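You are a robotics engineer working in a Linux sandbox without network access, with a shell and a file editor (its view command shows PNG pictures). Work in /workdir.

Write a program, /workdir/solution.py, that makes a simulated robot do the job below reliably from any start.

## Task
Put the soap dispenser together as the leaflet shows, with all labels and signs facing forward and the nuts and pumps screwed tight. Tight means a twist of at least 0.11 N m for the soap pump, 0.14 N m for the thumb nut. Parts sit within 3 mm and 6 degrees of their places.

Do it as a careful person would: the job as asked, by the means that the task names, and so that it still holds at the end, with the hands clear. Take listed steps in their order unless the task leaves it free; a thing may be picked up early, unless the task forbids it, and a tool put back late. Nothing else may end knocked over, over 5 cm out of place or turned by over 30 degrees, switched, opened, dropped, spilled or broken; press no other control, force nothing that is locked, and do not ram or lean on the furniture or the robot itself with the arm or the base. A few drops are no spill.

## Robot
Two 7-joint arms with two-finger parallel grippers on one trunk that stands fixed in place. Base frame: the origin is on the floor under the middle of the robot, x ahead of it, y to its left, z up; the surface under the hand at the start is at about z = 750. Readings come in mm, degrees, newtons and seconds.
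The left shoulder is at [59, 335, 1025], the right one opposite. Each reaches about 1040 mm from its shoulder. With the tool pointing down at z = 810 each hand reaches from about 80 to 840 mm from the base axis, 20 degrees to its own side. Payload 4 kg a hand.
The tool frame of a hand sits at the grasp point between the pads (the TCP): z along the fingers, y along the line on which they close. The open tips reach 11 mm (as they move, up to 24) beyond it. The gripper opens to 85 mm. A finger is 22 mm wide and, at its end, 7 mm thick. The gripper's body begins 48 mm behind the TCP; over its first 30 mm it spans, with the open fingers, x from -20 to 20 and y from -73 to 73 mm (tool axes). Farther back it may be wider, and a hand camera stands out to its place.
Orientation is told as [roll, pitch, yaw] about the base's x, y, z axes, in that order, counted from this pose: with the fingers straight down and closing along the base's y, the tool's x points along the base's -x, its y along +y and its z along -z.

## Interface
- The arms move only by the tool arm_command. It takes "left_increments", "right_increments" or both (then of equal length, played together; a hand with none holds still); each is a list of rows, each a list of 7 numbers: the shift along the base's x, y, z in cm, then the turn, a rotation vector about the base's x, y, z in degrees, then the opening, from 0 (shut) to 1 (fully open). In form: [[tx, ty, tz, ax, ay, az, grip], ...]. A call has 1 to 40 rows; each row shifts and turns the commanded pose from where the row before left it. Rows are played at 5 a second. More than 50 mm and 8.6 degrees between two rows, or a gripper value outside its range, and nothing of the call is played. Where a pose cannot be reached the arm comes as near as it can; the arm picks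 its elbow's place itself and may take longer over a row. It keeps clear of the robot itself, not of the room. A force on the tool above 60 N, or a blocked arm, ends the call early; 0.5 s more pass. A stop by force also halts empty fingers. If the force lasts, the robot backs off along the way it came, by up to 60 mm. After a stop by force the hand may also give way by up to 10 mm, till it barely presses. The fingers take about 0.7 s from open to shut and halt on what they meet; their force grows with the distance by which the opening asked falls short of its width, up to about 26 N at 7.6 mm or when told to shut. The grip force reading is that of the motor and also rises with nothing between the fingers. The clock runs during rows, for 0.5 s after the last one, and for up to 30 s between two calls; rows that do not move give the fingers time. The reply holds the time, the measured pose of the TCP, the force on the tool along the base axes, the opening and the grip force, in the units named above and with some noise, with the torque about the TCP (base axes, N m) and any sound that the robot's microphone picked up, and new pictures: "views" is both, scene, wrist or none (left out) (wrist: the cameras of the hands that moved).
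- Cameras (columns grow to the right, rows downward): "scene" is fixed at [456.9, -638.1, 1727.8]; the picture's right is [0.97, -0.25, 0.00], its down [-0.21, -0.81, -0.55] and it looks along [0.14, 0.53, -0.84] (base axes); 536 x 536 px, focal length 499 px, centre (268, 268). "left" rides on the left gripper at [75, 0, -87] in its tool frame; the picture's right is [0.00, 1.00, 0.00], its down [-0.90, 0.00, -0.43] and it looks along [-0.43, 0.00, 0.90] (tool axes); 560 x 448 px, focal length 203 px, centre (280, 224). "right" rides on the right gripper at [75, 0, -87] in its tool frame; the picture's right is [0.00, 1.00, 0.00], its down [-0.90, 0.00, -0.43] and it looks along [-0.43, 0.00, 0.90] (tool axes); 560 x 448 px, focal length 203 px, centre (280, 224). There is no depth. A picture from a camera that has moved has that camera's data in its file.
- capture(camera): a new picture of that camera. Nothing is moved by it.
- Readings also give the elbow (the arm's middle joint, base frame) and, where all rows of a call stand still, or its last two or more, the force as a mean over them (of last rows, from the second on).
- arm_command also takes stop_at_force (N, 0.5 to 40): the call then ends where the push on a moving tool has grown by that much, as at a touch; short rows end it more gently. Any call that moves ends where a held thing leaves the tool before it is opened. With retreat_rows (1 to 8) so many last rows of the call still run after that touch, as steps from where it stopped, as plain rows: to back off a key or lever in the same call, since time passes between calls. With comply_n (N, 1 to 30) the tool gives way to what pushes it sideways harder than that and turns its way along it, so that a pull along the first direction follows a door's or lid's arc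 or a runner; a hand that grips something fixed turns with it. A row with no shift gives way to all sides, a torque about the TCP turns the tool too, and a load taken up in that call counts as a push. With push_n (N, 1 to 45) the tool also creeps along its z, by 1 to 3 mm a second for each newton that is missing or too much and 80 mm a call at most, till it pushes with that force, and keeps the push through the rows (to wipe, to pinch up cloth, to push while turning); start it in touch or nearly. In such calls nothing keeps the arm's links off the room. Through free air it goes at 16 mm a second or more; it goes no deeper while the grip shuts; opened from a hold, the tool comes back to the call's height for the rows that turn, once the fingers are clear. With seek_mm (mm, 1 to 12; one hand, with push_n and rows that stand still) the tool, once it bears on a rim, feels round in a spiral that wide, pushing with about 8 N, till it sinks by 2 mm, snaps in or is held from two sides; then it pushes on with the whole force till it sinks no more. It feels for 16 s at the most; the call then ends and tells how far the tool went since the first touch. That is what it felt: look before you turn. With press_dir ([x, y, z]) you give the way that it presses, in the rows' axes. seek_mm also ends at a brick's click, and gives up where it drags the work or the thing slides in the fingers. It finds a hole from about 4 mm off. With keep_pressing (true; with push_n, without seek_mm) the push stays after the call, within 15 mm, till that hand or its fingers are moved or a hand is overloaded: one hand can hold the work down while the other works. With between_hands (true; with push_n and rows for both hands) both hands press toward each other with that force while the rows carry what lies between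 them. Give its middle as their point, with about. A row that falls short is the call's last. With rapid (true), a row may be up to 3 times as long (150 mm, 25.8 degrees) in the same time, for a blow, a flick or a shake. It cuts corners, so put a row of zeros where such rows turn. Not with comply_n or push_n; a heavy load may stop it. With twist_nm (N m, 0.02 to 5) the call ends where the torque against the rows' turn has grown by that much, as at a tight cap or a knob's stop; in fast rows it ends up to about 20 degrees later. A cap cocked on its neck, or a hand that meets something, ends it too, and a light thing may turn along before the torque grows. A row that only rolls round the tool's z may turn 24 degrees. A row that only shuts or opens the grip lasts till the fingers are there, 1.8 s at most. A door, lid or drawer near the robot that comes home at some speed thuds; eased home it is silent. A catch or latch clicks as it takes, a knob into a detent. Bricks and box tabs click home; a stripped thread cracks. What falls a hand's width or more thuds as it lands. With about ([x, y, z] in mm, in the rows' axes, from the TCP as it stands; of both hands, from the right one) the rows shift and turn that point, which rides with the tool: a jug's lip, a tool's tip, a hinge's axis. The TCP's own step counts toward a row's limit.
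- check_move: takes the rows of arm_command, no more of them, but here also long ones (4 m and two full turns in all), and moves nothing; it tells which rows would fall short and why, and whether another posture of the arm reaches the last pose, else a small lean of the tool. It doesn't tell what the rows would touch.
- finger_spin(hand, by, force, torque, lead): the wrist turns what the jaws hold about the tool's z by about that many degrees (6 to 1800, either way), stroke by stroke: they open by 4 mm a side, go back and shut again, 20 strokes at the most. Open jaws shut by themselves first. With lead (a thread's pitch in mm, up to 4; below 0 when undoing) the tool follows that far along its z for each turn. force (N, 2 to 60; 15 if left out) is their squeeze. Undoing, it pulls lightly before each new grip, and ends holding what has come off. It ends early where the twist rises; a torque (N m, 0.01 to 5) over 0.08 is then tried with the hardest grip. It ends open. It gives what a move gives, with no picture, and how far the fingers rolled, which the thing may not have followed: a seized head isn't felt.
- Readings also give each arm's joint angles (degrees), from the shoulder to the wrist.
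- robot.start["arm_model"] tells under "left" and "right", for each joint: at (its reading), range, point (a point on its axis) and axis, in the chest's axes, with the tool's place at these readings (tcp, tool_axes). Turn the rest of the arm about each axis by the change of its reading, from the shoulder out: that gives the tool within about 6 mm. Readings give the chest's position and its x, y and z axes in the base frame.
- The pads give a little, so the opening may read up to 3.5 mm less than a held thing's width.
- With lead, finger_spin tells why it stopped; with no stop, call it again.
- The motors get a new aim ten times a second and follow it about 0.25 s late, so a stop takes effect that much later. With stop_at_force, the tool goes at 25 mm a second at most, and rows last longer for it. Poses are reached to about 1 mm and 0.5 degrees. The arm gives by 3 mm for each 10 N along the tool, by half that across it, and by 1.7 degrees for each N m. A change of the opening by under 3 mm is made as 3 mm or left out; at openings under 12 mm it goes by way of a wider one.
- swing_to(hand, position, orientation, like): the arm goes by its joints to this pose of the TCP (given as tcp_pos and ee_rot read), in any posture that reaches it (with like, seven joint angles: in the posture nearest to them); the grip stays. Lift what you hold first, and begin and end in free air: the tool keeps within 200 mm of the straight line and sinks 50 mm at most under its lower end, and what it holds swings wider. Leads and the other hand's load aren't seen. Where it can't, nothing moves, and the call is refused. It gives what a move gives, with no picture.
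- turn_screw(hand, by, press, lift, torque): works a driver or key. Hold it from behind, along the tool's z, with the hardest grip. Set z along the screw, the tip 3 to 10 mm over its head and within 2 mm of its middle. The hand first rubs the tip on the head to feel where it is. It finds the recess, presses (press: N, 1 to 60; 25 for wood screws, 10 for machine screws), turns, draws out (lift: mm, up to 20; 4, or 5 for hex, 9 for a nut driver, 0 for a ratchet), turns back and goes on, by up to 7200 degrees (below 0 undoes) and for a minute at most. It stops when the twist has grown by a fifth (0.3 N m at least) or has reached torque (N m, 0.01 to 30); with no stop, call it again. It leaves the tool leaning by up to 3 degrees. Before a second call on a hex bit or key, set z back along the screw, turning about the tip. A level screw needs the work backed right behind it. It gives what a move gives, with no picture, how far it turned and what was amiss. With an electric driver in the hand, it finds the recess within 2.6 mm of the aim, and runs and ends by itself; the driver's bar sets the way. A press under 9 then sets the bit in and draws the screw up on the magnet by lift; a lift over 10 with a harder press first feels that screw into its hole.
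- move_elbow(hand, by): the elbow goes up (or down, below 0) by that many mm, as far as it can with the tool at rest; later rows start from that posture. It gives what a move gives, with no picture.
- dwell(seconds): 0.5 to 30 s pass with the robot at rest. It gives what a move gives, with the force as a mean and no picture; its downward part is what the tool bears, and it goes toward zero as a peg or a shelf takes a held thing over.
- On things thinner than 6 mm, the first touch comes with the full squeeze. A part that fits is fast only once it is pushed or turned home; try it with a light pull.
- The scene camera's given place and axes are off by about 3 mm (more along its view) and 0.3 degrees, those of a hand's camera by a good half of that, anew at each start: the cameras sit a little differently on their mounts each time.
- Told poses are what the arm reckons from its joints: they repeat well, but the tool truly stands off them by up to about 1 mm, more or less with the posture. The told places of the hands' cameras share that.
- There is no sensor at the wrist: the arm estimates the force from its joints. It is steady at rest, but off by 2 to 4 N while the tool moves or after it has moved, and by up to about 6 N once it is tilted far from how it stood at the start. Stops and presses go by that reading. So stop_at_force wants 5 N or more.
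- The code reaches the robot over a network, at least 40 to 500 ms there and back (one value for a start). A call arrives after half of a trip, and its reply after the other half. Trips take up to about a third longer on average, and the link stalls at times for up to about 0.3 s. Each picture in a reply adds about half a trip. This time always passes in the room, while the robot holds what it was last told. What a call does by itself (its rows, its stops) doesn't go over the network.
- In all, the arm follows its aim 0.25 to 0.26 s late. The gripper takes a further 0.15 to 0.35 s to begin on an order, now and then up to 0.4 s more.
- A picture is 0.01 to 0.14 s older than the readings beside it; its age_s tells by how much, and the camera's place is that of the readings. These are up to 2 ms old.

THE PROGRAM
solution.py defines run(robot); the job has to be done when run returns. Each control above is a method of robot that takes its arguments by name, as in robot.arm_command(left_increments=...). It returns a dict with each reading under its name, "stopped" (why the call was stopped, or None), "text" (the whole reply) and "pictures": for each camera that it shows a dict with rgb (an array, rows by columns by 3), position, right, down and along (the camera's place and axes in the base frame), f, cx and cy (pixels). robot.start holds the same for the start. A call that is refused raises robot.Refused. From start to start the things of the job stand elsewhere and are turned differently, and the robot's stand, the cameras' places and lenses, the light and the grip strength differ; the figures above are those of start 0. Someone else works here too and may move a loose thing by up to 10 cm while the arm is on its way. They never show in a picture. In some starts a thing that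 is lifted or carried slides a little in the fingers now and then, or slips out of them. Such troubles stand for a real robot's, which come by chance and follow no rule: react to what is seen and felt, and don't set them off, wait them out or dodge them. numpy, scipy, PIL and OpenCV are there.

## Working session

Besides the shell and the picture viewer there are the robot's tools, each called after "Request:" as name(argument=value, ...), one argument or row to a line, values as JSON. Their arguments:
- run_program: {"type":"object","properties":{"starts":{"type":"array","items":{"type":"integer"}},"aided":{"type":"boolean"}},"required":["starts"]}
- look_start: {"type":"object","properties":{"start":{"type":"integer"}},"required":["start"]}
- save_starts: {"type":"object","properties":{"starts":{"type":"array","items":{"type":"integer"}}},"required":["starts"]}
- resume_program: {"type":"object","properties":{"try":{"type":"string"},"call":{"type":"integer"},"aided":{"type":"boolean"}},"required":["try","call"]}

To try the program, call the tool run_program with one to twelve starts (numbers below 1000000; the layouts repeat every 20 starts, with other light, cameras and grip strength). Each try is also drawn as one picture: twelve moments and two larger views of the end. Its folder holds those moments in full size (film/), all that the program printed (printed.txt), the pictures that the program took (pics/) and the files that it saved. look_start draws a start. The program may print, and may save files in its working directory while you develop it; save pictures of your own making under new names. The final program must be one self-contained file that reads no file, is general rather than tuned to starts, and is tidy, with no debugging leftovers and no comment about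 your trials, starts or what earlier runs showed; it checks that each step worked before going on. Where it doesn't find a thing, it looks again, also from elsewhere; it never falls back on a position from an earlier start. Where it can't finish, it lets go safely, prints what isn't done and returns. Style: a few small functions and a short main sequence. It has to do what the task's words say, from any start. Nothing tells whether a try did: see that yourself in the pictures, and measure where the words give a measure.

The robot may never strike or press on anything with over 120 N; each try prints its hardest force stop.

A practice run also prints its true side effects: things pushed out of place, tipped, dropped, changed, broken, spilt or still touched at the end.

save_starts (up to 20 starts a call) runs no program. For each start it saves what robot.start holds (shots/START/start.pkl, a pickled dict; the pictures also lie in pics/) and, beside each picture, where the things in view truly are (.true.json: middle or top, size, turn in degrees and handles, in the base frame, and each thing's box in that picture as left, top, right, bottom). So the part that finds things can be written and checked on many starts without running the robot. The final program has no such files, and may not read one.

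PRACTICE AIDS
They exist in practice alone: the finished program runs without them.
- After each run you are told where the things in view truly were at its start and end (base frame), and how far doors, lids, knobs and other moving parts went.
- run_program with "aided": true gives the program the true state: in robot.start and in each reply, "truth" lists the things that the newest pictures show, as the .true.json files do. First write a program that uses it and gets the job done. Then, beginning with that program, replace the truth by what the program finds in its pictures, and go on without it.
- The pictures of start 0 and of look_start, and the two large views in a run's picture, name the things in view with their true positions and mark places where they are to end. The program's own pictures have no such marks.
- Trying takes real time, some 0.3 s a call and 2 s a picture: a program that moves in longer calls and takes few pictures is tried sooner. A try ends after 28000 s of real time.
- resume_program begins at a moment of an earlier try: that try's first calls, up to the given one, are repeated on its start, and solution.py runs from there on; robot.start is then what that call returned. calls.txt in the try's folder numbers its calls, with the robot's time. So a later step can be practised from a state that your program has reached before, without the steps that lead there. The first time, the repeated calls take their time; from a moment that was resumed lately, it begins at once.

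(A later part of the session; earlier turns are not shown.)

```bash
cd /workdir && cat src/d_* src/e_*
```

```text
# ---------------------------------------------------------------- finding

def evidence(views, colour, z):
    """A map in 4 mm cells of what the views agree on at one height: a colour, or else edges as complex squares."""
    total, count = 0, 0.7
    for view in views:
        layer = view.from_above(view.tint(colour) if colour else np.log(view.light[..., 1] + 0.01), z)
        if not colour:
            across, along = np.gradient(layer)
            layer = (across + 1j * along) ** 2 / (across ** 2 + along ** 2 + 0.004)
        clear = cv2.erode(view.from_above(view.clear, z), np.ones((3, 3))) > 0.99
        total, count = total + clear * layer, count + np.float32(clear)
    return np.pad(gaussian_filter(total / count, 1.2 if colour else 1.6).reshape(CELLS[0], 2, -1, 2).mean((1, 3)), 64)


def template(thing, rest):
    """What a resting thing should show, as (point, colour, weight): its edges, its colour inside and none around."""
    points, along = thing.shape.outline(apply(inv(rest), (0, -50, 500)))
    points, heading = apply(rest, points), along @ rest[:3, :3].T @ (1, -1j, 0)
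    spread = shuffled(np.unique(np.c_[points // 5, abs(heading.real) > 0.7], axis=0, return_index=True)[1])
    chosen = np.r_[spread[abs(heading[spread].real) > 0.7][:80], spread[abs(heading[spread].imag) > 0.45][:60]]
    terms = [(points[k], None, -(heading[k] / abs(heading[k])) ** 2 / len(chosen)) for k in chosen]
    if thing.colour:
        for points, weight in (thing.core, 1), (thing.halo, -1.15):
            points = [point for point in apply(rest, points) if point[2] > 0]
            terms += [(point, thing.colour, weight / len(points)) for point in points]
    return terms


def sweep(thing, rest, yaws, views):
    """Tries a resting thing all over the table and yields its likeliest poses."""
    scores, layer = np.zeros((len(yaws), *CELLS), np.float32), lru_cache(None)(partial(evidence, views))
    for point, colour, weight in template(thing, rest):
        for score, turn in zip(scores, np.exp(1j * np.radians(yaws))):
            cell = complex(*point[:2]) * turn / 4 + 64 + 64j
            window = layer(colour, TABLE + round(point[2] / 6) * 6)[round(cell.real):, round(cell.imag):]
            score += (window[:CELLS[0], :CELLS[1]] * (weight if colour else complex(weight / turn ** 2))).real
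    for _ in range(thing.tries):
        k, i, j = np.unravel_index(scores.argmax(), scores.shape)
        yield frame((*(CORNER + (4 * i, 4 * j)), TABLE)) @ spin(yaws[k]) @ rest
        scores[abs(wrap(np.array(yaws) - yaws[k])) < 25, max(i - 4, 0):i + 5, max(j - 4, 0):j + 5] = -np.inf


def contrast(part, pose, views, others):
    """How much more of its colour shows on a part than on the bare table around it."""
    inside, outside, core = [[0]], [[0] * 20], apply(pose, part.core)
    for view in views:
        eye = view.camera[:3, 3]
        rays = apply(pose, part.halo) - eye
        behind = eye + rays * (TABLE - eye[2]) / np.minimum(rays[:, 2:], -1)
        inside.append(view.probe(view.tint(part.colour), core, others))
        outside.append(view.probe(view.tint(part.colour), behind, [*others, (part.shape, pose)]))
    return np.concatenate(inside).mean() - np.concatenate(outside).mean()


def judge(thing, guess, views, others):
    """Fits a thing near a guess, tilted only if that suits clearly better. Returns the quality and the pose."""
    pivot = frame(apply(guess, thing.middle))
    share, pose = fit(thing.shape, guess, views, others, pivot, (6, 6, 2 if thing.loose else 0.001, 0.001, 0.001, 6))
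    if thing.loose:
        more, tilted = fit(thing.shape, pose, views, others, pivot, (3, 3, 2, 9, 9, 6))
        share, pose = (more, tilted) if more > share + 0.07 else (share, pose)
        core = apply(pose, thing.core)
        share *= all((shape.distance(apply(inv(at), core)) < 0).mean() < 0.25 for shape, at in others)
    return share * (np.clip(contrast(thing, pose, views, others) / 0.6, 0, 1) if thing.colour else 1), pose


def marking(part, pose, views, others):
    """From -1 to 1, whether a part's label, text or hole shows where it should; 0 if that side is out of sight."""
    votes, weights, others = [0], [0.3], [*others, (part.shape, pose)]
    for view in views:
        sight = apply(inv(pose), view.camera[:3, 3]) - part.mark.mean(0)
        mark, plain = (view.probe(view.rgb, apply(pose, points), others).min(1) for points in (part.mark, part.plain))
        if min(len(mark), len(plain)) > 3:
            votes.append(np.clip(np.log((mark.mean() + 0.02) / (np.median(plain) + 0.02)) / part.boldness - 1, -1, 1))
            weights.append(max(sight @ part.facing / norm(sight) - 0.2, 0) * (300 / norm(sight)) ** 2)
    return np.average(votes, weights=weights)


# ---------------------------------------------------------------- the parts

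GREEN = ((88, 0.22, 0.15), (168, 2, 9))
ORANGE = ((12, 0.47, 0.3), (35, 2, 9))
PURPLE = ((252, 0.2, 0.15), (340, 2, 9))
GOLD = ((36, 0.44, 0.2), (62, 2, 9))
BLACK = ((-9, -1, -1), (369, 0.35, 0.6))

Grip = namedtuple("Grip", "pose width opening cost")


class Target(namedtuple("Target", "base place cost")):
    @property
    def pose(self):
        return self.base.pose @ self.place


def grips(middle, depth, width, slack, yaws, tilts=(0,), cost=0):
    """Poses of the tool on a part, its finger tips reaching by a depth beyond a middle point."""
    return [Grip(frame(middle) @ spin(yaw) @ frame(turn=(0, 180 + tilt, 0)) @ frame((0, 0, depth - finger_tip(width))),
                 width, width + slack, cost + abs(tilt) / 20) for yaw in yaws for tilt in tilts]


def slants(*angles):
    return [*angles, *(-angle for angle in angles)]


class Thing:
    """Something on the table. It may ride on a base, and then moves with it."""
    loose, middle, tries, rests = False, (0, 0, 0), 2, [(frame(), range(0, 360, 3))]

    def __init__(self, name, shape, colour=None):
        self.name, self.shape, self.colour, self.pose, self.base = name, shape, colour, None, None

    def expected(self):
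        return [] if self.pose is None else [self.pose]


class Part(Thing):
    """A part: its place on the stand, how deep it slides in, and how high it rests there until it is screwed down."""
    loose, tries, label, turns, thread, holders = True, 4, (0, 0), [0], 0, []
    mark, plain, facing, boldness = np.zeros((1, 3)), np.zeros((1, 3)), (0, 0, 1), 1
    play, sidestep = (2, 0.3, 1, 0.5, 3, 0.5), 0

    def __init__(self, name, colour, stand, place, store):
        super().__init__(name, self.shape, colour)
        self.stand, self.place, self.store, self.origin = stand, frame(place), store, None
        self.stop, self.tightened = None, False
        points = shuffled(grid(*map(steps, self.shape.cloud.min(0) - 12, self.shape.cloud.max(0) + 12, [2] * 3)))
        distance, bare = self.shape.distance(points), (points[:, 2] < self.label[0]) | (points[:, 2] > self.label[1])
        self.core, self.halo = points[bare & (abs(distance + 2) < 1.5)][:60], points[abs(distance - 9) < 3][:90]

    def expected(self):
        holders = [self.store.pose @ holder for holder in self.holders if self.store.pose is not None]
        own = [self.stand.pose @ lifted(self.place, z) for z in {0, self.thread} if self.origin is not None]
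        return super().expected() or holders + own

    def offset(self):
        """How far the part is shifted and turned from its place, in the stand's axes."""
        return between(self.place, inv(self.stand.pose) @ self.pose)

    def in_place(self):
        """Whether the part sits in its place, screwed down or not."""
        shift, turn = self.offset()
        yaw = 0 if self.thread else min(abs(wrap(turn[2] - allowed)) for allowed in self.turns)
        return norm(shift[:2]) < 2.5 and -2.5 < shift[2] < self.thread + 2.5 and self.pose[2, 2] > 0.995 and yaw < 20

    def lookalikes(self, pose):
        """The poses that are easily mistaken for one another."""
        return [pose]

    def spots(self):
        """Where the part can be put down on its store in order to be taken anew."""
        return [holder @ spin(turn) for holder in self.holders for turn in (0, 180)]

    def targets(self):
        places = [Target(self.stand, lifted(self.place, self.thread) @ spin(turn), 0) for turn in self.turns]
        return places + [Target(self.store, spot, 20) for spot in self.spots()
                         if self.store.pose is not None and max(apart(self.store.pose @ spot, self.pose)) > 15]


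class Bottle(Part):
    shape, middle, depth, label = BOTTLE, (0, 0, 67), 22, (36, 96)
    rests = [(frame((0, 0, 4)), range(0, 90, 10)), (frame((0, 52, 27), (90, 0, 0)), range(0, 360, 10))]
    grips = (grips((0, 0, 120), 11, 24, 16, range(0, 360, 15))
             + grips((0, 0, 82), 12, 48, 12, range(0, 360, 90), slants(30, 45, 60, 75, 90), 2))
    mark, plain = (grid(steps(-15, 15, 5), [-24], zs) for zs in ((50, 58, 66, 74, 82), (30, 34, 97)))
    facing, boldness, play = (0, -1, 0), 0.25, (2, 0.3, 1, 0.5, 3, 3)

    def lookalikes(self, pose):
        return [pose @ spin(angle) for angle in range(0, 360, 90)]

    def spots(self):
        return [frame((x, y, 8)) @ spin(yaw) for x, y, yaw in product((-75, 0, 75), (-25, 55), range(0, 360, 45))]


class Plate(Part):
    shape, middle, depth, turns = PLATE, (0, 0, 4), 29, [0, 180]
    sidestep = 95
    rests = [(frame((0, 0, z)), range(0, 180, 3)) for z in (20, 3)]
    grips = grips((0, 0, 4), 5, 44, 14, (0, 180))


class Nut(Part):
    shape, middle, depth, turns = NUT, (0, 0, 7), 1, range(0, 360, 45)
    thread, lead, sweep, overhang, excess, doubt = 6.5, 1, 230, 0, 400, 500
    tries, rests = 6, [(frame((0, 0, 4)), [0])]
    grips = (grips((0, 0, 7), 4.5, 22, 12, range(0, 360, 15))
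             + grips((0, 0, 8), 1, 22, 12, range(0, 360, 15), slants(15, 30))
             + grips((0, 0, 9), 0, 22, 12, range(0, 360, 15), slants(45, 60)))
    mark, plain = grid((-1, 0, 1), (-1, 0, 1), [0]), grid((-5, 5), (-5, -3, 3, 5), [0])
    facing, boldness = (0, 0, -1), -0.2

    def lookalikes(self, pose):
        turns = [frame(), frame(turn=(180, 0, 0))] + [spin(yaw) @ frame(turn=(86, 0, 0)) for yaw in range(0, 360, 30)]
        return [pose] + [frame(apply(pose, self.middle)) @ turn @ frame(np.negative(self.middle)) for turn in turns]

    def angle_left(self):
        return 360 * self.offset()[0][2] / self.lead

    def spots(self):
        return [frame((x, -65, 8)) @ spin(yaw) for x, yaw in product((-70, 0, 70), self.turns)]

    def targets(self):
        return [target for target in super().targets() if target.cost or self.pose[2, 2] > 0.98]


class Pump(Part):
    shape, middle, depth, holders = PUMP, (0, 0, 20), 101, [frame((x, 40, 118)) for x in (-70, 0, 70)]
    thread, lead, sweep, overhang, excess, doubt = 6, 3, 180, 55, 35, 15
    rests = [(frame((0, 0, 16), (0, 98 * k, 0)), range(0, 360, 10)) for k in (-1, 1)]
    grips = (grips((0, 0, 9), 7, 32, 14, (90, 270))
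             + grips((0, 0, 9), 7, 32, 14, (60, 75, 105, 120, 240, 255, 285, 300), cost=1)
             + grips((0, 0, 10), 3, 32, 14, range(0, 360, 15), slants(30, 45, 60), 2))
    play = (2, 0.3, 1, 0.5, 3, 3)

    def lookalikes(self, pose):
        return [pose @ spin(angle) for angle in range(0, 360, 20)]

    def angle_left(self):
        """The thread has whole turns, so the height tells how many are left and the spout tells the rest."""
        shift, turn = self.offset()
        rest = 0 if self.stop is None else turn[2] - self.stop
        return rest + 360 * round(shift[2] / self.lead - rest / 360)


class Sign(Part):
    shape, middle, depth, holders = SIGN, (0, 0, 14), 8, [frame((x, -75, 8)) for x in (-72, 0, 72)]
    rests = [(frame((0, 14, 5), (90, 0, 0)), range(0, 180, 10))]
    grips = grips((0, 0, 18), 4, 52, 6, (90, 270), [0, *slants(20, 25, 30, 45, 60)])
    mark, plain = (grid(steps(-16, 16, 2), [-2], zs) for zs in ((12, 14, 16), (25,)))
    facing, boldness = (0, -1, 0), 0.2

    def lookalikes(self, pose):
        return [pose, pose @ spin(180)]
```

```bash
cd /workdir && cat src/f_* src/g_*
```

```text
# ---------------------------------------------------------------- moving

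SAFE = 950
DOWN = frame(turn=(0, 180, 0))
STILL = np.zeros(6)


def upright(position, yaw):
    return frame(position) @ spin(yaw) @ DOWN


def attitude(tool):
    """A tool's pose as six numbers: its position, how it leans, and its yaw."""
    axis = np.cross(-UP, tool[:3, 2])
    lean = unit(axis) * np.degrees(np.arctan2(norm(axis), -tool[2, 2]))
    level = frame(turn=-lean) @ tool
    return np.r_[tool[:3, 3], lean[:2], np.degrees(np.arctan2(-level[0, 1], level[1, 1]))]


class Arm:
    """One arm with its camera, and the part that it holds."""

    def __init__(self, robot, side):
        self.robot, self.side, self.sign = robot, side, 1 if side == "left" else -1
        self.shoulder, self.mount, self.white = np.array([59, 335 * self.sign, 1025]), MOUNT, None
        self.aim, self.opening, self.part, self.hold, self.width = frame(), 85, None, None, 0
        self.read(robot.start)

    def read(self, reply):
        position, angles, self.gap, joints = (
            reply[f"{self.side}_{name}"] for name in ("tcp_pos", "ee_rot", "finger_gap", "joint angles"))
        self.tool = frame(position, Rotation.from_euler("xyz", angles, degrees=True).as_rotvec(degrees=True)) @ DOWN
        self.reply, self.roll = reply, -self.sign * joints[6]
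        if reply.get("stopped") or max(apart(self.aim, self.tool)) > 2:
            self.aim = self.tool
        if self.part:
            self.part.pose = self.tool @ self.hold
        if self.part and self.gap < self.width - 5:
            self.part.pose, self.part = None, None
            raise Trouble("it slipped out of the fingers")
        return reply.get("stopped")

    def posture(self, tool):
        """About how the wrist would be rolled and bent at a pose, and how far from the shoulder it would be."""
        wrist = apply(tool, (0, 0, -310)) - self.shoulder
        stretch, ahead = norm(wrist), unit(wrist)
        along, above = (421 ** 2 - 314 ** 2 + stretch ** 2) / (2 * stretch), unit(UP - ahead * ahead[2])
        outward = 0.99 * above + 0.14 * self.sign * unit(np.array([-ahead[1], ahead[0], 0]))
        forearm = unit(wrist - along * ahead - np.sqrt(max(421 ** 2 - along ** 2, 0)) * outward) @ tool[:3, :3]
        return np.degrees(np.arctan2(forearm[1], forearm[0])), np.degrees(np.arccos(forearm[2])), stretch

    def strain(self, tool):
        """How awkward a pose is for the arm; endless if it is out of reach."""
        roll, bend, stretch = self.posture(tool)
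        if abs(roll) < 160 and 25 < bend < 108 and 275 < stretch < 712 and tool[1, 3] * self.sign > -290:
            return (roll / 150) ** 4 + ((stretch - 490) / 200) ** 2
        return np.inf

    def rolled(self, position, roll):
        """The upright pose at which the wrist has a given roll."""
        return upright(position, roll - self.posture(upright(position, 0))[0])

    def lowest(self, tool):
        """The lowest point of the hand and of what it holds."""
        points = hand_shape(round(self.gap), True).cloud
        points = apply(tool, np.r_[points, apply(self.hold, self.part.shape.cloud)] if self.part else points)
        return points[points[:, 2] < points[:, 2].min() + 1].mean(0)

    def aloft(self, tool, height=SAFE):
        return lifted(tool, max(height - self.lowest(tool)[2], 0))

    def eased(self, tool):
        """A pose that is too far off is leant towards the shoulder, about its lowest point."""
        pivot = self.lowest(tool)
        while self.posture(tool)[2] > 714 and tool[2, 2] < -0.3:
            axis = unit(np.cross(apply(tool, (0, 0, -310)) - pivot, self.shoulder - pivot))
            tool = frame(pivot, 0.5 * axis) @ frame(-pivot) @ tool
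        return tool

    def play(self, rows, **options):
        """Plays rows of shifts and turns, and tells why they were stopped, if they were."""
        for batch in (rows[first:first + 40] for first in range(0, len(rows), 40)):
            for row in batch:
                self.aim = moved(self.aim, row[:3], row[3:])
            batch = [np.r_[row[:3] / 10, row[3:], self.opening / 85].tolist() for row in batch]
            if stopped := self.read(self.robot.arm_command(**{f"{self.side}_increments": batch}, **options)):
                return stopped

    def follow(self, poses, pace=48, **options):
        """Moves through poses and tells whether a touch ended that early."""
        rows, at = [], self.aim
        for pose in map(self.eased, poses):
            shift, turn = between(at, pose)
            count = int(max(norm(shift) / pace, norm(turn) / 8.4)) + 1
            rows, at = rows + [np.r_[shift, turn] / count] * count, pose
        blocked = bool(self.play(rows + [STILL], **options)) or max(apart(self.tool, at)) > 5
        if blocked and not options:
            raise Trouble("the arm fell short")
        self.aim = moved(self.aim, *(0.3 * miss for miss in between(self.aim, self.tool)))
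        return blocked

    def lower(self, tool, pace=5):
        """Goes to a pose from straight above, and tells whether it touched something first."""
        heights = steps(max(self.tool[2, 3] - tool[2, 3], 0), 0, 25)
        return self.follow([lifted(tool, z) for z in heights], pace, stop_at_force=8)

    def feel(self):
        """Presses down lightly and feels around for an opening."""
        self.play([STILL] * 2, push_n=8, seek_mm=5, press_dir=[0, 0, -1])
        self.aim = self.tool

    def check_hold(self, view):
        """Learns how the held part sits in the fingers, if a picture shows that it has slid."""
        part, tool = self.part, self.tool
        share = fit(part.shape, part.pose, [view], [], tool, (0.2, 0.2, 0.2, 0.01, 0.01, 0.01))[0]
        options = [(share + 0.08, part.pose)]
        for drop, tilt in product((0, 3, 6, 10), (0, -3, 3, -7, 7)) if share < 0.6 else ():
            guess = lifted(tool @ frame(turn=(0, tilt, 0)) @ self.hold, -drop)
            share, pose = fit(part.shape, guess, [view], [], tool, part.play)
            options.append((share - 0.006 * (drop + abs(tilt)), pose))
        part.pose = best(options)[1]
        self.hold = inv(tool) @ part.pose
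        view.load = [(part.shape, part.pose)]

    def rise(self, height=SAFE):
        if (rest := height - self.lowest(self.tool)[2]) > 5:
            self.follow([lifted(self.aim, z) for z in steps(0, rest, 45)[1:]])

    def travel(self, goal):
        """Goes up, and over everything to above a pose, turning the way round that the wrist allows."""
        self.rise()
        if abs(wrap(self.roll - self.posture(self.tool)[0])) > 25:
            self.unwind()
        start, change = attitude(self.tool), attitude(self.aloft(goal)) - attitude(self.tool)

        def route(turn):
            span = np.r_[change[:5], turn]
            ways = start + np.outer(steps(0, 1, 1 / max(norm(span[:3]) / 45, norm(span[3:]) / 8, 1)), span)
            return [self.aloft(frame(way[:3], (*way[3:5], 0)) @ spin(way[5]) @ DOWN) for way in ways]

        rolls = np.unwrap([self.roll, *(self.posture(tool)[0] for tool in route(wrap(change[5])))], period=360)
        self.follow(route(wrap(change[5]) - 360 * round(rolls[-1] / 360))[1:])

    def unwind(self):
        """Swings into the usual posture, with the elbow up."""
        self.rise(SAFE + 60)
        angles = Rotation.from_matrix((self.tool @ DOWN)[:3, :3]).as_euler("xyz", degrees=True)
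        like = [0, 20, 0, 80, 0, 80, -self.sign * float(self.posture(self.tool)[0])]
        self.read(self.robot.swing_to(hand=self.side, position=self.tool[:3, 3].tolist(), orientation=angles.tolist(), like=like))

    def park(self):
        spot = upright((430, 510 * self.sign, 1110), 180)
        if apart(self.tool, spot)[0] > 10:
            self.travel(spot)
            self.unwind()

    def set_fingers(self, opening):
        self.opening = opening
        self.play([STILL] * 2)


# ---------------------------------------------------------------- the table

SURE, ENOUGH = 0.55, 0.42
Plan = namedtuple("Plan", "arm grip target")


def crowding(tool, opening, cloud):
    """What it costs to bring the hand straight down past a cloud of points; endless if it would hit one."""
    hand, cost = hand_shape(opening, True), 0
    bottom = apply(tool, hand.cloud)[:, 2].min()
    points = apply(inv(tool), cloud[(cloud[:, 2] > bottom - 12) & (norm(cloud[:, :2] - tool[:2, 3], axis=1) < 300)])
    for margin, price in (12, 0.5), (6, 1), (3, 2), (1.5, 3), (0, np.inf):
        points = points[hand.hides(apply(inv(tool), tool[:3, 3] - 1e5 * UP), points, margin)]
        cost += price if len(points) else 0
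    return cost if bottom > TABLE else np.inf


class Bench:
    """Both arms, and what is known of the things on the table."""

    def __init__(self, robot):
        self.arms = [Arm(robot, side) for side in ("left", "right")]
        self.active, self.refused = None, robot.Refused
        self.stand = stand = Thing("stand", STAND)
        board, rack, self.rest = Thing("refill board", BOARD), Thing("pump board", RACK), Thing("plate rest", REST)
        kinds = ("shampoo", GREEN, -70), ("conditioner", ORANGE, 0), ("body wash", PURPLE, 70)
        self.plate = Plate("lock plate", None, stand, (0, 16, 118), self.rest)
        self.parts = [*(Bottle(f"{kind} refill", colour, stand, (x, 16, 12), board) for kind, colour, x in kinds),
                      self.plate,
                      Nut("left thumb nut", GOLD, stand, (-125, 16, 126), rack),
                      Nut("right thumb nut", GOLD, stand, (125, 16, 126), rack),
                      *(Pump(f"{kind} pump", BLACK, stand, (x, 16, 132), rack) for kind, _, x in kinds),
                      *(Sign(f"{kind} sign", colour, stand, (x, -35, 12), board) for kind, colour, x in kinds)]
        self.things = [self.stand, board, rack, Thing("leaflet", LEAFLET), *self.parts, self.rest]

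    def others(self, *skipped):
        held = [arm.part for arm in self.arms]
        return [(thing.shape, thing.pose) for thing in self.things if thing.pose is not None and thing not in (*skipped, *held)]

    def cloud(self, *skipped):
        return np.concatenate([np.zeros((0, 3))] + [apply(pose, shape.cloud) for shape, pose in self.others(*skipped)])

    def move(self, thing, pose):
        for rider in self.parts:
            if rider.base is thing and rider.pose is not None:
                rider.pose = pose @ inv(thing.pose) @ rider.pose
        thing.pose = pose

    def use(self, arm):
        self.arms[arm.sign > 0].park()
        self.active = arm
        return arm

    def look(self, arm):
        arm.play([STILL], views="wrist")
        view = View(arm, arm.reply["pictures"][arm.side])
        if arm.part:
            arm.check_hold(view)
        return view

    def look_from(self, arm, tool, opening=85):
        self.use(arm).rise()
        arm.opening = opening
        arm.travel(tool)
        if arm.tool[2, 3] > tool[2, 3] + 10 and arm.lower(tool):
            raise Trouble("something is in the way")
        return self.look(arm)

    def find(self, thing, views):
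        """Fits a thing where it is expected or else anywhere on the table, and tells whether it was found."""
        others = self.others(thing)
        quality, pose = best(judge(thing, guess, views, others) for guess in thing.expected())
        if quality < SURE:
            rival = best(judge(thing, guess, views, others) for rest in thing.rests for guess in sweep(thing, *rest, views))
            quality, pose = rival if rival[0] > quality + 0.06 else (quality, pose)
        if quality > ENOUGH:
            self.move(thing, pose)
        return quality > ENOUGH

    def orient(self, part, views):
        """Picks the likeliest of a part's lookalike poses, and tells whether it is clearly the one."""
        others = self.others(part)
        options = [judge(part, pose, views, others) for pose in part.lookalikes(part.pose)]
        options = [(quality + 0.25 * marking(part, pose, views, others) - 0.02 * (apart(pose, part.pose)[1] > 12), pose)
                   for quality, pose in options]
        merit, part.pose = best(options)
        facing = part.pose[:3, :3] @ part.facing
        return merit > best([option for option in options if option[1][:3, :3] @ part.facing @ facing < 0.5])[0] + 0.1

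    def overview(self):
        views = []
        for arm in self.arms:
            own = [self.look_from(arm, upright((x, y * arm.sign, 1060), yaw * arm.sign))
                   for x, y, yaw in ((450, 120, 90), (540, 260, 180), (450, 330, 270))]
            table = grid(steps(330, 600, 10), steps(-200, 150, 10), [TABLE])
            arm.white = np.median(np.concatenate([view.probe(view.rgb, table, []) for view in own]), 0)
            views += own
        return views

    def calibrate(self, arm):
        views = [self.look_from(arm, arm.rolled(self.stand.pose[:3, 3] + 225 * UP, roll * arm.sign), opening)
                 for roll, opening in ((120, 85), (0, 50), (-120, 20))]
        calibrate(arm, self.stand, views, self.others(self.stand))

    def survey(self):
        """Looks over the whole table and finds everything that is not on the stand yet."""
        views = self.overview()
        if not self.find(self.stand, views):
            raise Trouble("the stand is not to be seen")
        for arm in self.arms[::-1]:
            if arm.mount is MOUNT:
                self.calibrate(arm)
        for thing in self.things[1:-1]:
            if thing.base is not self.stand and not self.find(thing, views):
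                thing.pose = None
        for part in self.parts:
            if part.base is not self.stand and part.pose is not None:
                self.orient(part, views)
                self.seat(part)
        if self.rest.pose is None and self.plate.pose is not None:
            self.rest.pose = lifted(self.plate.pose, TABLE - self.plate.pose[2, 3])
        return True

    def seat(self, part):
        """Notes what a part stands on."""
        part.base = None
        for base in self.stand, part.store:
            if base.pose is not None and base.shape.distance(apply(inv(base.pose), apply(part.pose, part.shape.cloud))).min() < 2.5:
                part.base = base
                break

    def vantages(self, part):
        """Poses from which to see a part from all round: first from safely above, then from as low as there is room."""
        middle, cloud = apply(part.pose, part.middle), self.cloud()
        arm = min(self.arms, key=lambda arm: arm.posture(upright(middle, 0))[2] - 80 * (arm is self.active))
        for rolls, heights in ((110, -110, 0), [975]), ((-50, 50, 145, -145, 0), steps(middle[2] + 70, 975, 30)):
            for roll in rolls:
                side = arm.rolled(middle, roll * arm.sign) @ frame((60, 0, 0))
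                tools = (arm.eased(lifted(side, height - middle[2])) for height in heights)
                if (tool := next((tool for tool in tools if crowding(tool, 85, cloud) == 0), None)) is not None:
                    yield arm, tool

    def inspect(self, part):
        """Looks at a part from around it until it is clear how it lies. Tells whether it was there."""
        views = []
        for arm, tool in self.vantages(part):
            views.append(self.look_from(arm, tool))
            if len(views) > 1:
                if not all(self.find(thing, views) for thing in (part.base, part) if thing):
                    return False
                if self.orient(part, views):
                    break
        self.seat(part)
        return True

    def search(self, part):
        """Looks for a part from close by, all over the table."""
        for arm, y, x in product(self.arms[::-1], (430, 260, 90), (620, 380)):
            views = [self.look_from(arm, arm.rolled((x, y * arm.sign, 990), roll)) for roll in (90, -90)]
            if self.find(part, views) and self.inspect(part):
                return True

    def locate(self, part):
        """Makes sure of where a part is, and searches for it if it has gone."""
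        if part.pose is None or not self.inspect(part):
            part.pose, part.base = None, None
            self.survey()
            if not (part.pose is not None and self.inspect(part) or self.search(part)):
                raise Trouble("it is nowhere to be seen")

    def plan(self, part):
        """The arm, grip and target with which the part is moved most easily."""
        cloud = self.cloud(part)

        @lru_cache(maxsize=None)
        def room(grip, target):
            pose, grip = part.pose if target is None else targets[target].pose, part.grips[grip]
            return crowding(pose @ grip.pose, grip.opening, np.r_[cloud, apply(pose, part.shape.cloud)])

        targets = [target for target in part.targets() if target.base is self.stand
                   or part.shape.distance(apply(inv(target.pose), self.cloud(part, target.base))).min() > 12]
        options = []
        for arm, (g, grip) in product(self.arms, enumerate(part.grips)):
            if (cost := grip.cost + arm.strain(part.pose @ grip.pose)) < np.inf:
                options += [(cost + target.cost + arm.strain(target.pose @ grip.pose), arm, g, t) for t, target in enumerate(targets)]
        least, plan = np.inf, None
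        for cost, arm, g, t in sorted(options, key=lambda option: option[0]):
            if cost < least and cost + room(g, None) < least and (total := cost + room(g, None) + room(g, t)) < least:
                least, plan = total, Plan(arm, part.grips[g], targets[t])
        if not plan:
            raise Trouble("there is no room to take it")
        return plan
```

```bash
cd /workdir && cat src/h_* && cat build.sh && ls dev && cat dev/debug*
```

```text
# ---------------------------------------------------------------- the job

def home_in(bench, arm, thing, place, height):
    """Brings the hand to a height above a place on a thing, watching that thing on the way. Returns the tool's goal."""
    hold, sidestep = (lambda: arm.hold, arm.part.sidestep) if arm.part else (frame, 0)
    for _ in range(4 if arm.part else 1):
        views = []
        for side, raised in (sidestep, arm.aloft), (-sidestep, partial(lifted, height=height)):
            before = thing.pose
            views.append(bench.look_from(arm, raised(before @ place @ inv(hold()) @ frame((0, side, 0))), arm.opening))
            if not bench.find(thing, views):
                raise Trouble(f"the {thing.name} is not where it was")
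            if max(apart(before, thing.pose, place[:3, 3])) > 8:
                break
        else:
            return thing.pose @ place @ inv(hold())
    raise Trouble(f"the {thing.name} has been moved")


def approach(bench, arm, part, grip):
    """Brings the open hand closely over a part. Returns the tool's goal."""
    bench.use(arm).set_fingers(grip.opening)
    top = apply(part.pose, part.shape.cloud)[:, 2].max()
    return home_in(bench, arm, part, grip.pose, top + 15 - arm.lowest(part.pose @ grip.pose)[2])


def grasp(arm, goal, grip):
    if arm.lower(goal) and arm.tool[2, 3] > goal[2, 3] + 2.5:
        raise Trouble("the fingers met something")
    arm.set_fingers(0)
    if abs(arm.gap - grip.width) > 3.5:
        arm.set_fingers(grip.opening)
        raise Trouble("the fingers did not close on it")


def pick(bench, arm, part, grip):
    grasp(arm, approach(bench, arm, part, grip), grip)
    arm.hold = inv(arm.tool) @ part.pose
    arm.hold[1, 3] = inv(grip.pose)[1, 3]
    arm.part, arm.width, part.origin, part.base = part, arm.gap, part.pose, None
    arm.follow([lifted(arm.aim, part.depth + 6)], 8)


def let_go(arm, opening):
    arm.part = None
    arm.set_fingers(opening)
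    arm.follow([lifted(arm.aim, 25)], 8)


def insert(arm, goal):
    """Lowers the held part to its goal, feeling for the way in where it catches. Tells whether it got there."""
    for _ in range(3):
        arm.lower(lifted(goal, -7), 2.5)
        if (height := arm.tool[2, 3]) < goal[2, 3] + 2:
            return True
        arm.feel()
        goal = moved(arm.tool, (goal[2, 3] - arm.tool[2, 3]) * UP)
        if arm.tool[2, 3] > height - 1.5:
            return False


def put(bench, arm, part, grip, target):
    for _ in range(3):
        if insert(arm, home_in(bench, arm, target.base, target.place, part.depth + 12)):
            part.base, part.stop, part.tightened = target.base, None, False
            return let_go(arm, grip.opening)
    raise Trouble("it does not go in")


def recover(arm):
    """Sets a held part down where it was taken, or else just lets go, and clears off."""
    if arm.part:
        goal = arm.part.origin @ inv(arm.hold)
        arm.travel(goal)
        arm.lower(lifted(goal, -10))
    if arm.opening == 0:
        let_go(arm, min(arm.gap + 12, 85))
    arm.rise()


def roll(arm, angle, lead=0):
    """Turns the tool clockwise about its own axis, following a thread."""
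    count, axis = int(abs(angle) / 22) + 1, arm.aim[:3, 2]
    if arm.play([np.r_[axis * lead / 360, axis] * angle / count] * count + [STILL]):
        raise Trouble("the turn was stopped")


def screw(bench, part):
    """Turns a part down its thread stroke by stroke, and on until the fingers slip on it."""
    angle, yaw = max(part.angle_left(), 0), part.offset()[1][2]
    _, arm, grip = best((-abs(arm.posture(part.pose @ grip.pose)[0]) / 300 - arm.strain(arm.rolled(part.pose[:3, 3], 0)), arm, grip)
                        for arm, grip in product(bench.arms, part.grips) if not grip.cost)
    position = approach(bench, arm, part, grip)[:3, 3]
    position[2] = apply(bench.stand.pose @ part.place, grip.pose[:3, 3])[2] + 1
    part.stop, angle = yaw - angle, angle + part.excess
    part.pose = bench.stand.pose @ part.place @ spin(part.stop)
    while angle > 0:
        grasp(arm, upright(position, attitude(arm.aim)[5]), grip)
        stroke = min(angle, max(arm.posture(arm.tool)[0] + part.sweep / 2, 10))
        roll(arm, stroke, part.lead)
        arm.set_fingers(grip.opening)
        if (angle := angle - stroke) > 0:
            arm.follow([lifted(arm.aim, part.overhang)])
            roll(arm, -part.sweep)
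    part.tightened = True
    let_go(arm, grip.opening)


def advance(bench, part):
    """Looks how far a part has got and does the next thing for it. Tells whether it was finished already."""
    bench.locate(part)
    if not part.in_place():
        arm, grip, target = bench.plan(part)
        pick(bench, arm, part, grip)
        put(bench, arm, part, grip, target)
    elif part.thread and not (part.tightened and abs(part.angle_left()) < part.doubt):
        screw(bench, part)
    else:
        return True


def persist(bench, name, step, attempts):
    """Repeats a step until it reports success, and clears off after each trouble."""
    for _ in range(attempts):
        try:
            for arm in bench.arms:
                recover(arm)
            if step():
                return True
        except (Trouble, bench.refused) as trouble:
            print(f"{name}: {trouble}")
    return False


def run(robot):
    bench = Bench(robot)
    waiting = list(bench.parts)
    if persist(bench, "survey", bench.survey, 2):
        while waiting and persist(bench, waiting[0].name, partial(advance, bench, waiting[0]), 8):
            waiting.pop(0)
    persist(bench, "parking", lambda: not any(arm.park() for arm in bench.arms), 3)
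    print("Not done: " + ", ".join(part.name for part in waiting) if waiting else "The dispenser is complete.")
#!/bin/bash
cd /workdir; cat src/[a-h]_*.py > solution.py
for f in "$@"; do cat dev/$f.py >> solution.py; done
python3 -m py_compile solution.py && rm -rf __pycache__; wc -l solution.py
base.py
collect.py
debug.py
ed.py
exp1.py
exp2.py
fit0.py
mkresume.py
off.py
offset.py
rp.py
seg.sh
sum.sh
tools.py


# ================================================================ DEV WRAPPER
import time as _time, pickle as _pickle, traceback as _tb
np.set_printoptions(precision=1, suppress=True, linewidth=200)
_L = open('debug.txt', 'w'); _S = dict(t=0, n=0, truth={}, bench=None, looks=[], calls=[])
def _log(*a): print(f"[{_S['n']} {_S['t']:.0f}s]", *a, file=_L, flush=True)
def _p(T):
    if T is None: return 'None'
    return '%.1f,%.1f,%.1f y%.1f t%.1f' % (*T[:3, 3], np.degrees(np.arctan2(T[1, 0], T[0, 0])), np.degrees(np.arccos(np.clip(T[2, 2], -1, 1))))
def _tool(a): return '%s %.1f,%.1f,%.1f lean %.0f,%.0f yaw %.0f' % (a.side[0], *attitude(a.tool)) + ' roll %.0f/%.0f' % (a.roll, a.posture(a.tool)[0])
_MID = {STAND: (0, 0, 67.5), BOTTLE: (0, 0, 67.5), PLATE: (0, 0, 4), NUT: (0, 0, 7), PUMP: (0, -7.5, -26), SIGN: (0, 0, 14), BOARD: (0, 0, 8), RACK: (0, 0, 59), LEAFLET: (0, 0, 133), REST: (0, 0, 10)}
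def _err(thing, pose=None):
    pose = thing.pose if pose is None else pose
    if pose is None: return ''
    key = 'soap pump' if thing.shape is PUMP else 'thumb nut' if thing.shape is NUT else thing.name
    c = apply(pose, _MID[thing.shape]); T = [t for t in _S['truth'] if key in t['name']]
    if not T: return ''
    t = min(T, key=lambda t: norm(c - t['centre']))
    return 'ERR %s y%.0f T%d' % (c - t['centre'], wrap(np.degrees(np.arctan2(pose[1, 0], pose[0, 0])) - t['yaw']), t['tilt'])
class _Robot:
    def __init__(s, r): s.r = r; s.start = r.start; s.Refused = r.Refused
    def __getattr__(s, name):
        def call(**kw):
            try: r = getattr(s.r, name)(**kw)
            except s.r.Refused as e: _log('REFUSED', name, e); raise
            _S['n'] += 1; _S['t'] = r.get('time', _S['t'])
            if r.get('pictures'): _S['truth'] = r.get('truth', [])
            side = kw.get('hand') or ('left' if 'left_increments' in kw else 'right')
            extra = [l[:170] for l in r['text'].split('\n') if l and not l.startswith(('left_', 'right_', 'chest', 'time', 'stopped', 'strokes')) and 'allow a turn' not in l and 'picture' not in l]
            if r.get('stopped') or extra: _log('   >', name, side[0], (r.get('stopped') or '')[:100], *extra, r.get(side + '_tcp_pos'), 'F', r.get(side + '_ft_force'), r.get(side + '_ft_torque'), 'gap', r.get(side + '_finger_gap'))
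            _S['calls'].append((_S['n'], name, side, {k: v for k, v in r.items() if k.startswith(side) or k in ('time', 'stopped')}))
            return r
        return call
def _wrap(owner, name, before=None, after=None):
    get = owner.get if isinstance(owner, dict) else lambda n: getattr(owner, n)
    f = get(name)
    def g(*a, **k):
        if before: before(*a, **k)
        t0 = _time.process_time(); r = f(*a, **k); _S['cpu'] = _time.process_time() - t0
        if after: after(r, *a, **k)
        return r
    owner.__setitem__(name, g) if isinstance(owner, dict) else setattr(owner, name, g)
_G = globals(); _Q = []
_wrap(_G, 'judge', after=lambda r, *a: _Q.append(r[0]))
_M = []
_wrap(_G, 'marking', after=lambda r, *a: _M.append(r))
_wrap(Bench, '__init__', after=lambda r, b, *a: _S.update(bench=b))
_wrap(Bench, 'find', lambda *a: _Q.clear(), lambda r, b, t, v: _log('  find', t.name, len(v), 'v', r, 'q %.2f/%.2f n%d' % (_Q[0] if _Q else 0, max(_Q, default=0), len(_Q)), _p(t.pose), _err(t), '%.1fs' % _S['cpu']))
_wrap(Bench, 'orient', lambda *a: (_Q.clear(), _M.clear()), lambda r, b, t, v: len(_Q) > 1 and _log('  orient', t.name, r, ' '.join('%.0f/%.0f' % (100 * q, 10 * m) for q, m in zip(_Q, _M)), _p(t.pose), _err(t)))
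def _after_look(v, b, a):
    _S['looks'].append(dict(n=_S['n'], side=a.side, tool=a.tool, gap=a.gap, mount=a.mount, white=a.white, held=a.part and a.part.name, hold=a.hold, before=_S['hold'], poses={t.name: t.pose for t in b.things}, truth=_S['truth']))
    if a.part:
        d = between(_S['hold'], a.hold); _log(' look', _tool(a), *(('HOLD change', *d) if norm(d[0]) > .01 else ()), 'held', _err(a.part))
    else: _log(' look', _tool(a))
_wrap(Bench, 'look', lambda b, a: _S.update(hold=a.hold), _after_look)
_wrap(Bench, 'plan', after=lambda r, b, p: _log('PLAN', p.name, r[0].side, 'grip', attitude(r[1].pose), 'to', r[2].base.name, _p(r[2].place), 'rolls %.0f %.0f' % (r[0].posture(p.pose @ r[1].pose)[0], r[0].posture(r[2].pose @ r[1].pose)[0]), '%.1fs' % _S['cpu']))
_wrap(Part, 'in_place', after=lambda r, p: _log('IN_PLACE', p.name, r, *p.offset(), 'left %.0f' % p.angle_left() if p.thread and r else ''))
_wrap(Bench, 'survey', lambda b: _log('SURVEY'))
_wrap(Arm, 'unwind', lambda a: _log(' unwind', _tool(a), a.reply[a.side + '_joint angles']), lambda r, a: _log('     ->', _tool(a), a.reply[a.side + '_joint angles']))
_wrap(_G, 'pick', after=lambda r, b, a, p, g: _log(' picked', p.name, _tool(a), 'gap', a.gap))
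_wrap(_G, 'let_go', lambda a, o: _log(' let go', _tool(a), a.part and _p(inv(_S['bench'].stand.pose) @ a.part.pose)))
_wrap(_G, 'screw', lambda b, p: _log('SCREW', p.name), lambda r, b, p: _log(' screwed', _tool(b.active)))
_wrap(_G, 'persist', lambda b, n, *a: (_log('=====', n), _S.setdefault('marks', {}).update({_S['n']: _state(b, n)})), lambda r, b, n, *a: _log('===== done', n, r))
_wrap(_G, 'insert', lambda a, g: _log(' insert goal %.1f,%.1f,%.1f' % tuple(g[:3, 3]), 'aim err', *between(a.aim, a.tool)), lambda r, a, g: _log(' inserted', r, *between(g, a.tool)))
def _state(b, name):
    return dict(name=name, arms=[{k: getattr(a, k) for k in ('mount', 'white', 'opening')} for a in b.arms],
                things=[dict({k: v for k, v in vars(t).items() if k in ('pose', 'origin', 'stop', 'tightened')}, base=t.base and t.base.name) for t in b.things])
def _trouble(self, *a):
    Exception.__init__(self, *a); _log('TROUBLE', *a, '@', '<'.join(f.name for f in _tb.extract_stack()[::-1][1:9] if f.name not in ('g', '<listcomp>', '<genexpr>')))
Trouble.__init__ = _trouble
_run = run
def run(robot):
    try: _run(_Robot(robot))
    except BaseException:
        _log(_tb.format_exc()); print(_tb.format_exc()[-500:])
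    finally:
        _log('END cpu %.0f' % _time.process_time()); _pickle.dump(dict(looks=_S['looks'], calls=_S['calls'], marks=_S.get('marks')), open('looks.pkl', 'wb'))
```

```bash
cd /workdir && ls && ls runs tries 2>/dev/null | head -60; cat dev/rp.py dev/off.py dev/sum.sh dev/seg.sh dev/ed.py dev/mkresume.py; df -h . | tail -1
```

```text
build.sh
data
dev
pics
runs
shots
solution.py
src
start0
tmp
runs:
002_start13
003_start0
004_start0
005_start0
006_start0
007_start0
008_start0
009_start0
010_start0
011_start0
012_start0
013_start0
014_start20
014_start22
015_start21
015_start23
015_start24
015_start25
015_start26
015_start27
015_start28
015_start29
015_start30
015_start31
015_start32
015_start33
016_start34
016_start35
016_start36
016_start37
016_start38
016_start39
017_start0
018_start0
019_start0
020_start0
020_start1
020_start13
020_start3
020_start5
020_start7
021_start1
021_start10
021_start2
021_start7
021_start8
021_start9
022_start9
023_start9
024_start9
025_start9
026_start9
027_start9
028_start9
029_start9
030_start9
031_start9
"""replay helpers: R=Run('018_start0'); R.view(n); R.bench(n)"""
import sys,pickle,types,glob,json
sys.path.insert(0,'/workdir/dev')
from off import *
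ns={}; source('abcdefgh',ns); globals().update({k:v for k,v in ns.items() if not k.startswith('__')})
_start=pickle.load(open('/workdir/data/20.pkl','rb'))[0][1]
class Run:
    def __init__(s,name):
        s.dir=f'/workdir/runs/{name}'; d=pickle.load(open(s.dir+'/looks.pkl','rb')); s.looks={l['n']:l for l in d['looks']}; s.calls=d['calls']
        F=sorted((f[:-4] for f in glob.glob(s.dir+'/pics/*.png')),key=lambda f:int(f.split('/')[-1].split('_')[0])); s.files=dict(zip(list(s.looks)[::-1],F[::-1]))
        s.b=Bench(types.SimpleNamespace(start=_start,Refused=KeyError)); s.t={t.name:t for t in s.b.things}
    def view(s,n,load=True,mount=None):
        l=s.looks[n]; f=s.files[n]; p=json.load(open(f+'.json')); p['rgb']=np.array(Image.open(f+'.png').convert('RGB'))
        last=[k for k in s.looks.values() if k['side']==l['side']][-1]
        a=types.SimpleNamespace(side=l['side'],tool=l['tool'],gap=l['gap'],mount=last['mount'] if mount is None else mount,white=last['white']); v=View(a,p); v.l=l
        if load and l['held']: v.load=[(s.t[l['held']].shape,l['poses'][l['held']])]
        return v
    def bench(s,n):
        l=s.looks[n]
        for k,p in l['poses'].items(): s.t[k].pose=p
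        for a in s.b.arms: a.part=s.t[l['held']] if l['held'] and a.side==l['side'] else None
        return s.b
    def draw(s,n,names=(),size=(700,560),focus=None,g=.8,pad=25,after=False):
        v=s.view(n,False); b=s.bench(n); P=[]
        if after:
            m=min([k for k in s.looks if k>n],default=n); b=s.bench(m)
        for k in names:
            t=s.t[k]; P.append(v.contour(t.shape,t.pose,b.others(t))[0])
        P=np.concatenate(P) if P else np.zeros((0,3))
        if focus is None:
            F=apply(v.camera,np.array([[-280,-224,v.focal],[280,224,v.focal]])); pad=0
        else: F=apply(s.t[focus].pose,s.t[focus].shape.cloud)
        return crop(v,F,size,pad,g,False,P if len(P) else None,str(n))
def P(T): return '%.1f,%.1f,%.1f y%.1f t%.1f' % (*T[:3, 3], np.degrees(np.arctan2(T[1, 0], T[0, 0])), np.degrees(np.arccos(np.clip(T[2, 2], -1, 1))))
"""offline helpers: exec the sources, load data"""
import sys,pickle,types,glob,json
import numpy as np, cv2
from PIL import Image
np.set_printoptions(precision=2,suppress=True,linewidth=170)
def source(parts,ns):
    for p in parts: exec(compile(open(glob.glob(f'/workdir/src/{p}_*.py')[0]).read(),p,'exec'),ns)
def mont(ims,cols,out='/workdir/tmp/a.png'):
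    w=max(i.shape[1] for i in ims);h=max(i.shape[0] for i in ims)
    M=np.zeros((h*((len(ims)+cols-1)//cols),w*cols,3),np.uint8)
    for k,i in enumerate(ims): M[h*(k//cols):h*(k//cols)+i.shape[0],w*(k%cols):w*(k%cols)+i.shape[1]]=i
    Image.fromarray(M).save(out)
def crop(v,pts,size=340,pad=8,g=.8,dots=True,extra=None,label=None):
    uv=v.pixels(pts); lo,hi=uv.min(0)-pad,uv.max(0)+pad; c=(lo+hi)/2; size=np.broadcast_to(size,2); s=(size/(hi-lo)).min()
    M=np.array([[-s,0,size[0]/2+c[0]*s],[0,-s,size[1]/2+c[1]*s]])
    im=(255*np.clip(cv2.warpAffine(v.rgb,M,tuple(int(x) for x in size),flags=cv2.INTER_CUBIC),0,1)**g).astype(np.uint8)
    for P,col in ((uv if dots else [],(255,0,0)),([] if extra is None else v.pixels(extra),(0,255,255))):
        for p in P: cv2.circle(im,tuple(((M[:,:2]@p+M[:,2])*16).astype(int).tolist()),14,col,-1,cv2.LINE_AA,4)
    if label: cv2.putText(im,label,(2,13),0,.45,(255,255,0))
    return im
class Start:
    def __init__(s,n,ns,tags=None,cal=True):
        Rot=ns['Rotation']; s.n=n; log=pickle.load(open(f'/workdir/data/{n}.pkl','rb')); s.views=[]; s.arms={}; seen={}
        for tag,r in log:
            for t in r.get('truth',[]):
                if not any(k==t['name'] and np.linalg.norm(np.subtract(u['centre'],t['centre']))<15 for (k,_),u in seen.items()): seen[t['name'],len(seen)]=t
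            for side,p in r['pictures'].items():
                if side=='scene': continue
                tool=ns['frame'](r[side+'_tcp_pos'],Rot.from_euler('xyz',r[side+'_ee_rot'],degrees=True).as_rotvec(degrees=True))@ns['frame'](turn=(0,180,0))
                a=s.arms.setdefault(side,types.SimpleNamespace(side=side,mount=ns['frame']((75,0,-87),Rot.from_euler('xyz',[-25.45,0,90],degrees=True).as_rotvec(degrees=True))))
                a.tool,a.gap=tool,r[side+'_finger_gap']
                if tags is None or tag in tags:
                    v=ns['View'](a,p); v.tag=tag; v.gap=a.gap; s.views.append(v)
        s.truth=list(seen.values())
        for h,a in s.arms.items():
            tab=ns['grid'](ns['steps'](330,600,10),ns['steps'](-200,150,10),[750]); V=s.v('survey',h)
            if V: a.white=np.median(np.concatenate([ns['sample'](v.rgb,v.pixels(tab[v.sees(tab,[])])[None])[0] for v in V]),0)
        try:
            M=pickle.load(open('/workdir/tmp/mounts.pkl','rb'))[n]; s.cal={h:m[0] for h,m in M.items()}; s.stand={h:m[1] for h,m in M.items()}
            if cal:
                for h,a in s.arms.items(): a.mount=s.cal[h]
        except FileNotFoundError: pass
    def t(s,name): return [t for t in s.truth if name in t['name']]
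    def v(s,tag,side=None): return [v for v in s.views if v.tag in tag.split() and side in(None,v.arm.side)]
def dims(build,D,items,ns,free=None,sig=2.,reach=1.5,rounds=2):
    """items: (view,pose,others,fingers); build(D,view)->shape. Returns updated D."""
    D=dict(D); free=free or list(D); apply=ns['apply']; inv=np.linalg.inv; D0=dict(D)
    for _ in range(rounds):
        R=[];M=[];W=[]; cache={}
        for v,pose,others,fingers in items:
            def sh(k):
                key=(k,None if fingers else v.gap)
                if key not in cache: cache[key]=build({**D,**({k:D[k]+1e-4} if k else {})},v)
                return cache[key]
            eye=apply(inv(pose),v.camera[:3,3])
            def raw(s):
                p,a,o,r=np.split(s.edges,[3,6,9],1); n=ns['unit'](np.cross(a,p-eye))*np.sign(r); return p+n*abs(r),a,(n*o).sum(1)>=.69*np.linalg.norm(o,axis=1)
            p,a,ok=raw(sh(None)); ok&=~sh(None).hides(eye,p,-.3); ok&=v.sees(apply(pose,p),others,fingers)
            if ok.sum()<4: continue
            m,w,g=v.match(apply(pose,p[ok]),a[ok]@pose[:3,:3].T,reach); g=g@pose[:3,:3]
            R.append(np.array([(((raw(sh(k))[0]-p)[ok]*g).sum(1)*1e4 if len(sh(k).edges)==len(p) else 0*m) for k in free]).T); M.append(m); W.append(w*.1)
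        R,M,W=map(np.concatenate,(R,M,W))
        st=ns['solve'](R,M,W,reach,np.array([D[k]-D0[k] for k in free]),[sig]*len(free))
        for k,d in zip(free,st): D[k]+=d
    print(' '.join(f'{k}={D[k]:.2f}' for k in free),'| med',np.median(abs(M[W>.05])).round(3),len(M))
    return D
#!/bin/bash
# compact view of a run's log
for d in "$@"; do echo "## $d"; grep -hE "TROUBLE|REFUSED|SURVEY|Error|HOLD|OFFSET|inserted False|done .* False|END|    > |${X:-zzzz}" /workdir/runs/$d/debug.txt | grep -v "changed by as much\|fingers rolled" | cut -c1-${W:-200}; done
#!/bin/bash
# seg.sh run from to
awk -F'[][ ]' -v a=$2 -v b=$3 '$2>=a && $2<=b' /workdir/runs/$1/debug.txt | sed 's/stopped in row \([0-9]*\) ([a-z]* hand): the force on the tool changed by as much as was asked; the commanded/touch row \1/; s/stopped in row \([0-9]*\) ([a-z]* hand): the torque grew by the amount asked; the commanded pose is now the mea[a-z]*/twist row \1/; s/arm_command //' | grep -v "unwind\|     ->" | cut -c1-${4:-190}
import glob
def sub(key,*pairs):
    p=glob.glob(f'/workdir/src/{key}_*.py')[0] if len(key)==1 else key; s=open(p).read()
    for a,b in zip(pairs[::2],pairs[1::2]):
        assert s.count(a)==1,(s.count(a),a)
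        s=s.replace(a,b)
    open(p,'w').write(s)
def cut(key,a,b,new):
    p=glob.glob(f'/workdir/src/{key}_*.py')[0] if len(key)==1 else key; s=open(p).read()
    assert s.count(a)==1,(s.count(a),a)
    i=s.index(a); j=s.index(b,i+1) if b else len(s)
    open(p,'w').write(s[:i]+new+s[j:])
"""mkresume.py run 'part name' : appends the state at the start of that part to solution.py and prints the call"""
import sys,pickle,base64
m=pickle.load(open(f'/workdir/runs/{sys.argv[1]}/looks.pkl','rb'))['marks']
n,st=[(n,s) for n,s in m.items() if s['name']==sys.argv[2]][0]
open('/workdir/solution.py','a').write(f'''
import base64
_st = _pickle.loads(base64.b64decode({base64.b64encode(pickle.dumps(st))!r})); _S['n'] = {n}
_survey = Bench.survey
def _restore(b):
    Bench.survey = _survey; T = {{t.name: t for t in b.things}}
    for a, s in zip(b.arms, _st['arms']): vars(a).update(s)
    for t, s in zip(b.things, _st['things']): vars(t).update(s); t.base = T.get(s['base'])
    _S['skip'] = [p.name for p in b.parts][:[p.name for p in b.parts].index(_st['name'])]
    return True
Bench.survey = _restore
_persist = persist
def persist(b, name, *a): return name in _S.get('skip', ()) or _persist(b, name, *a)
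''')
print('call',n)
/dev/vda        252G  3.2G   79G   4% /
```

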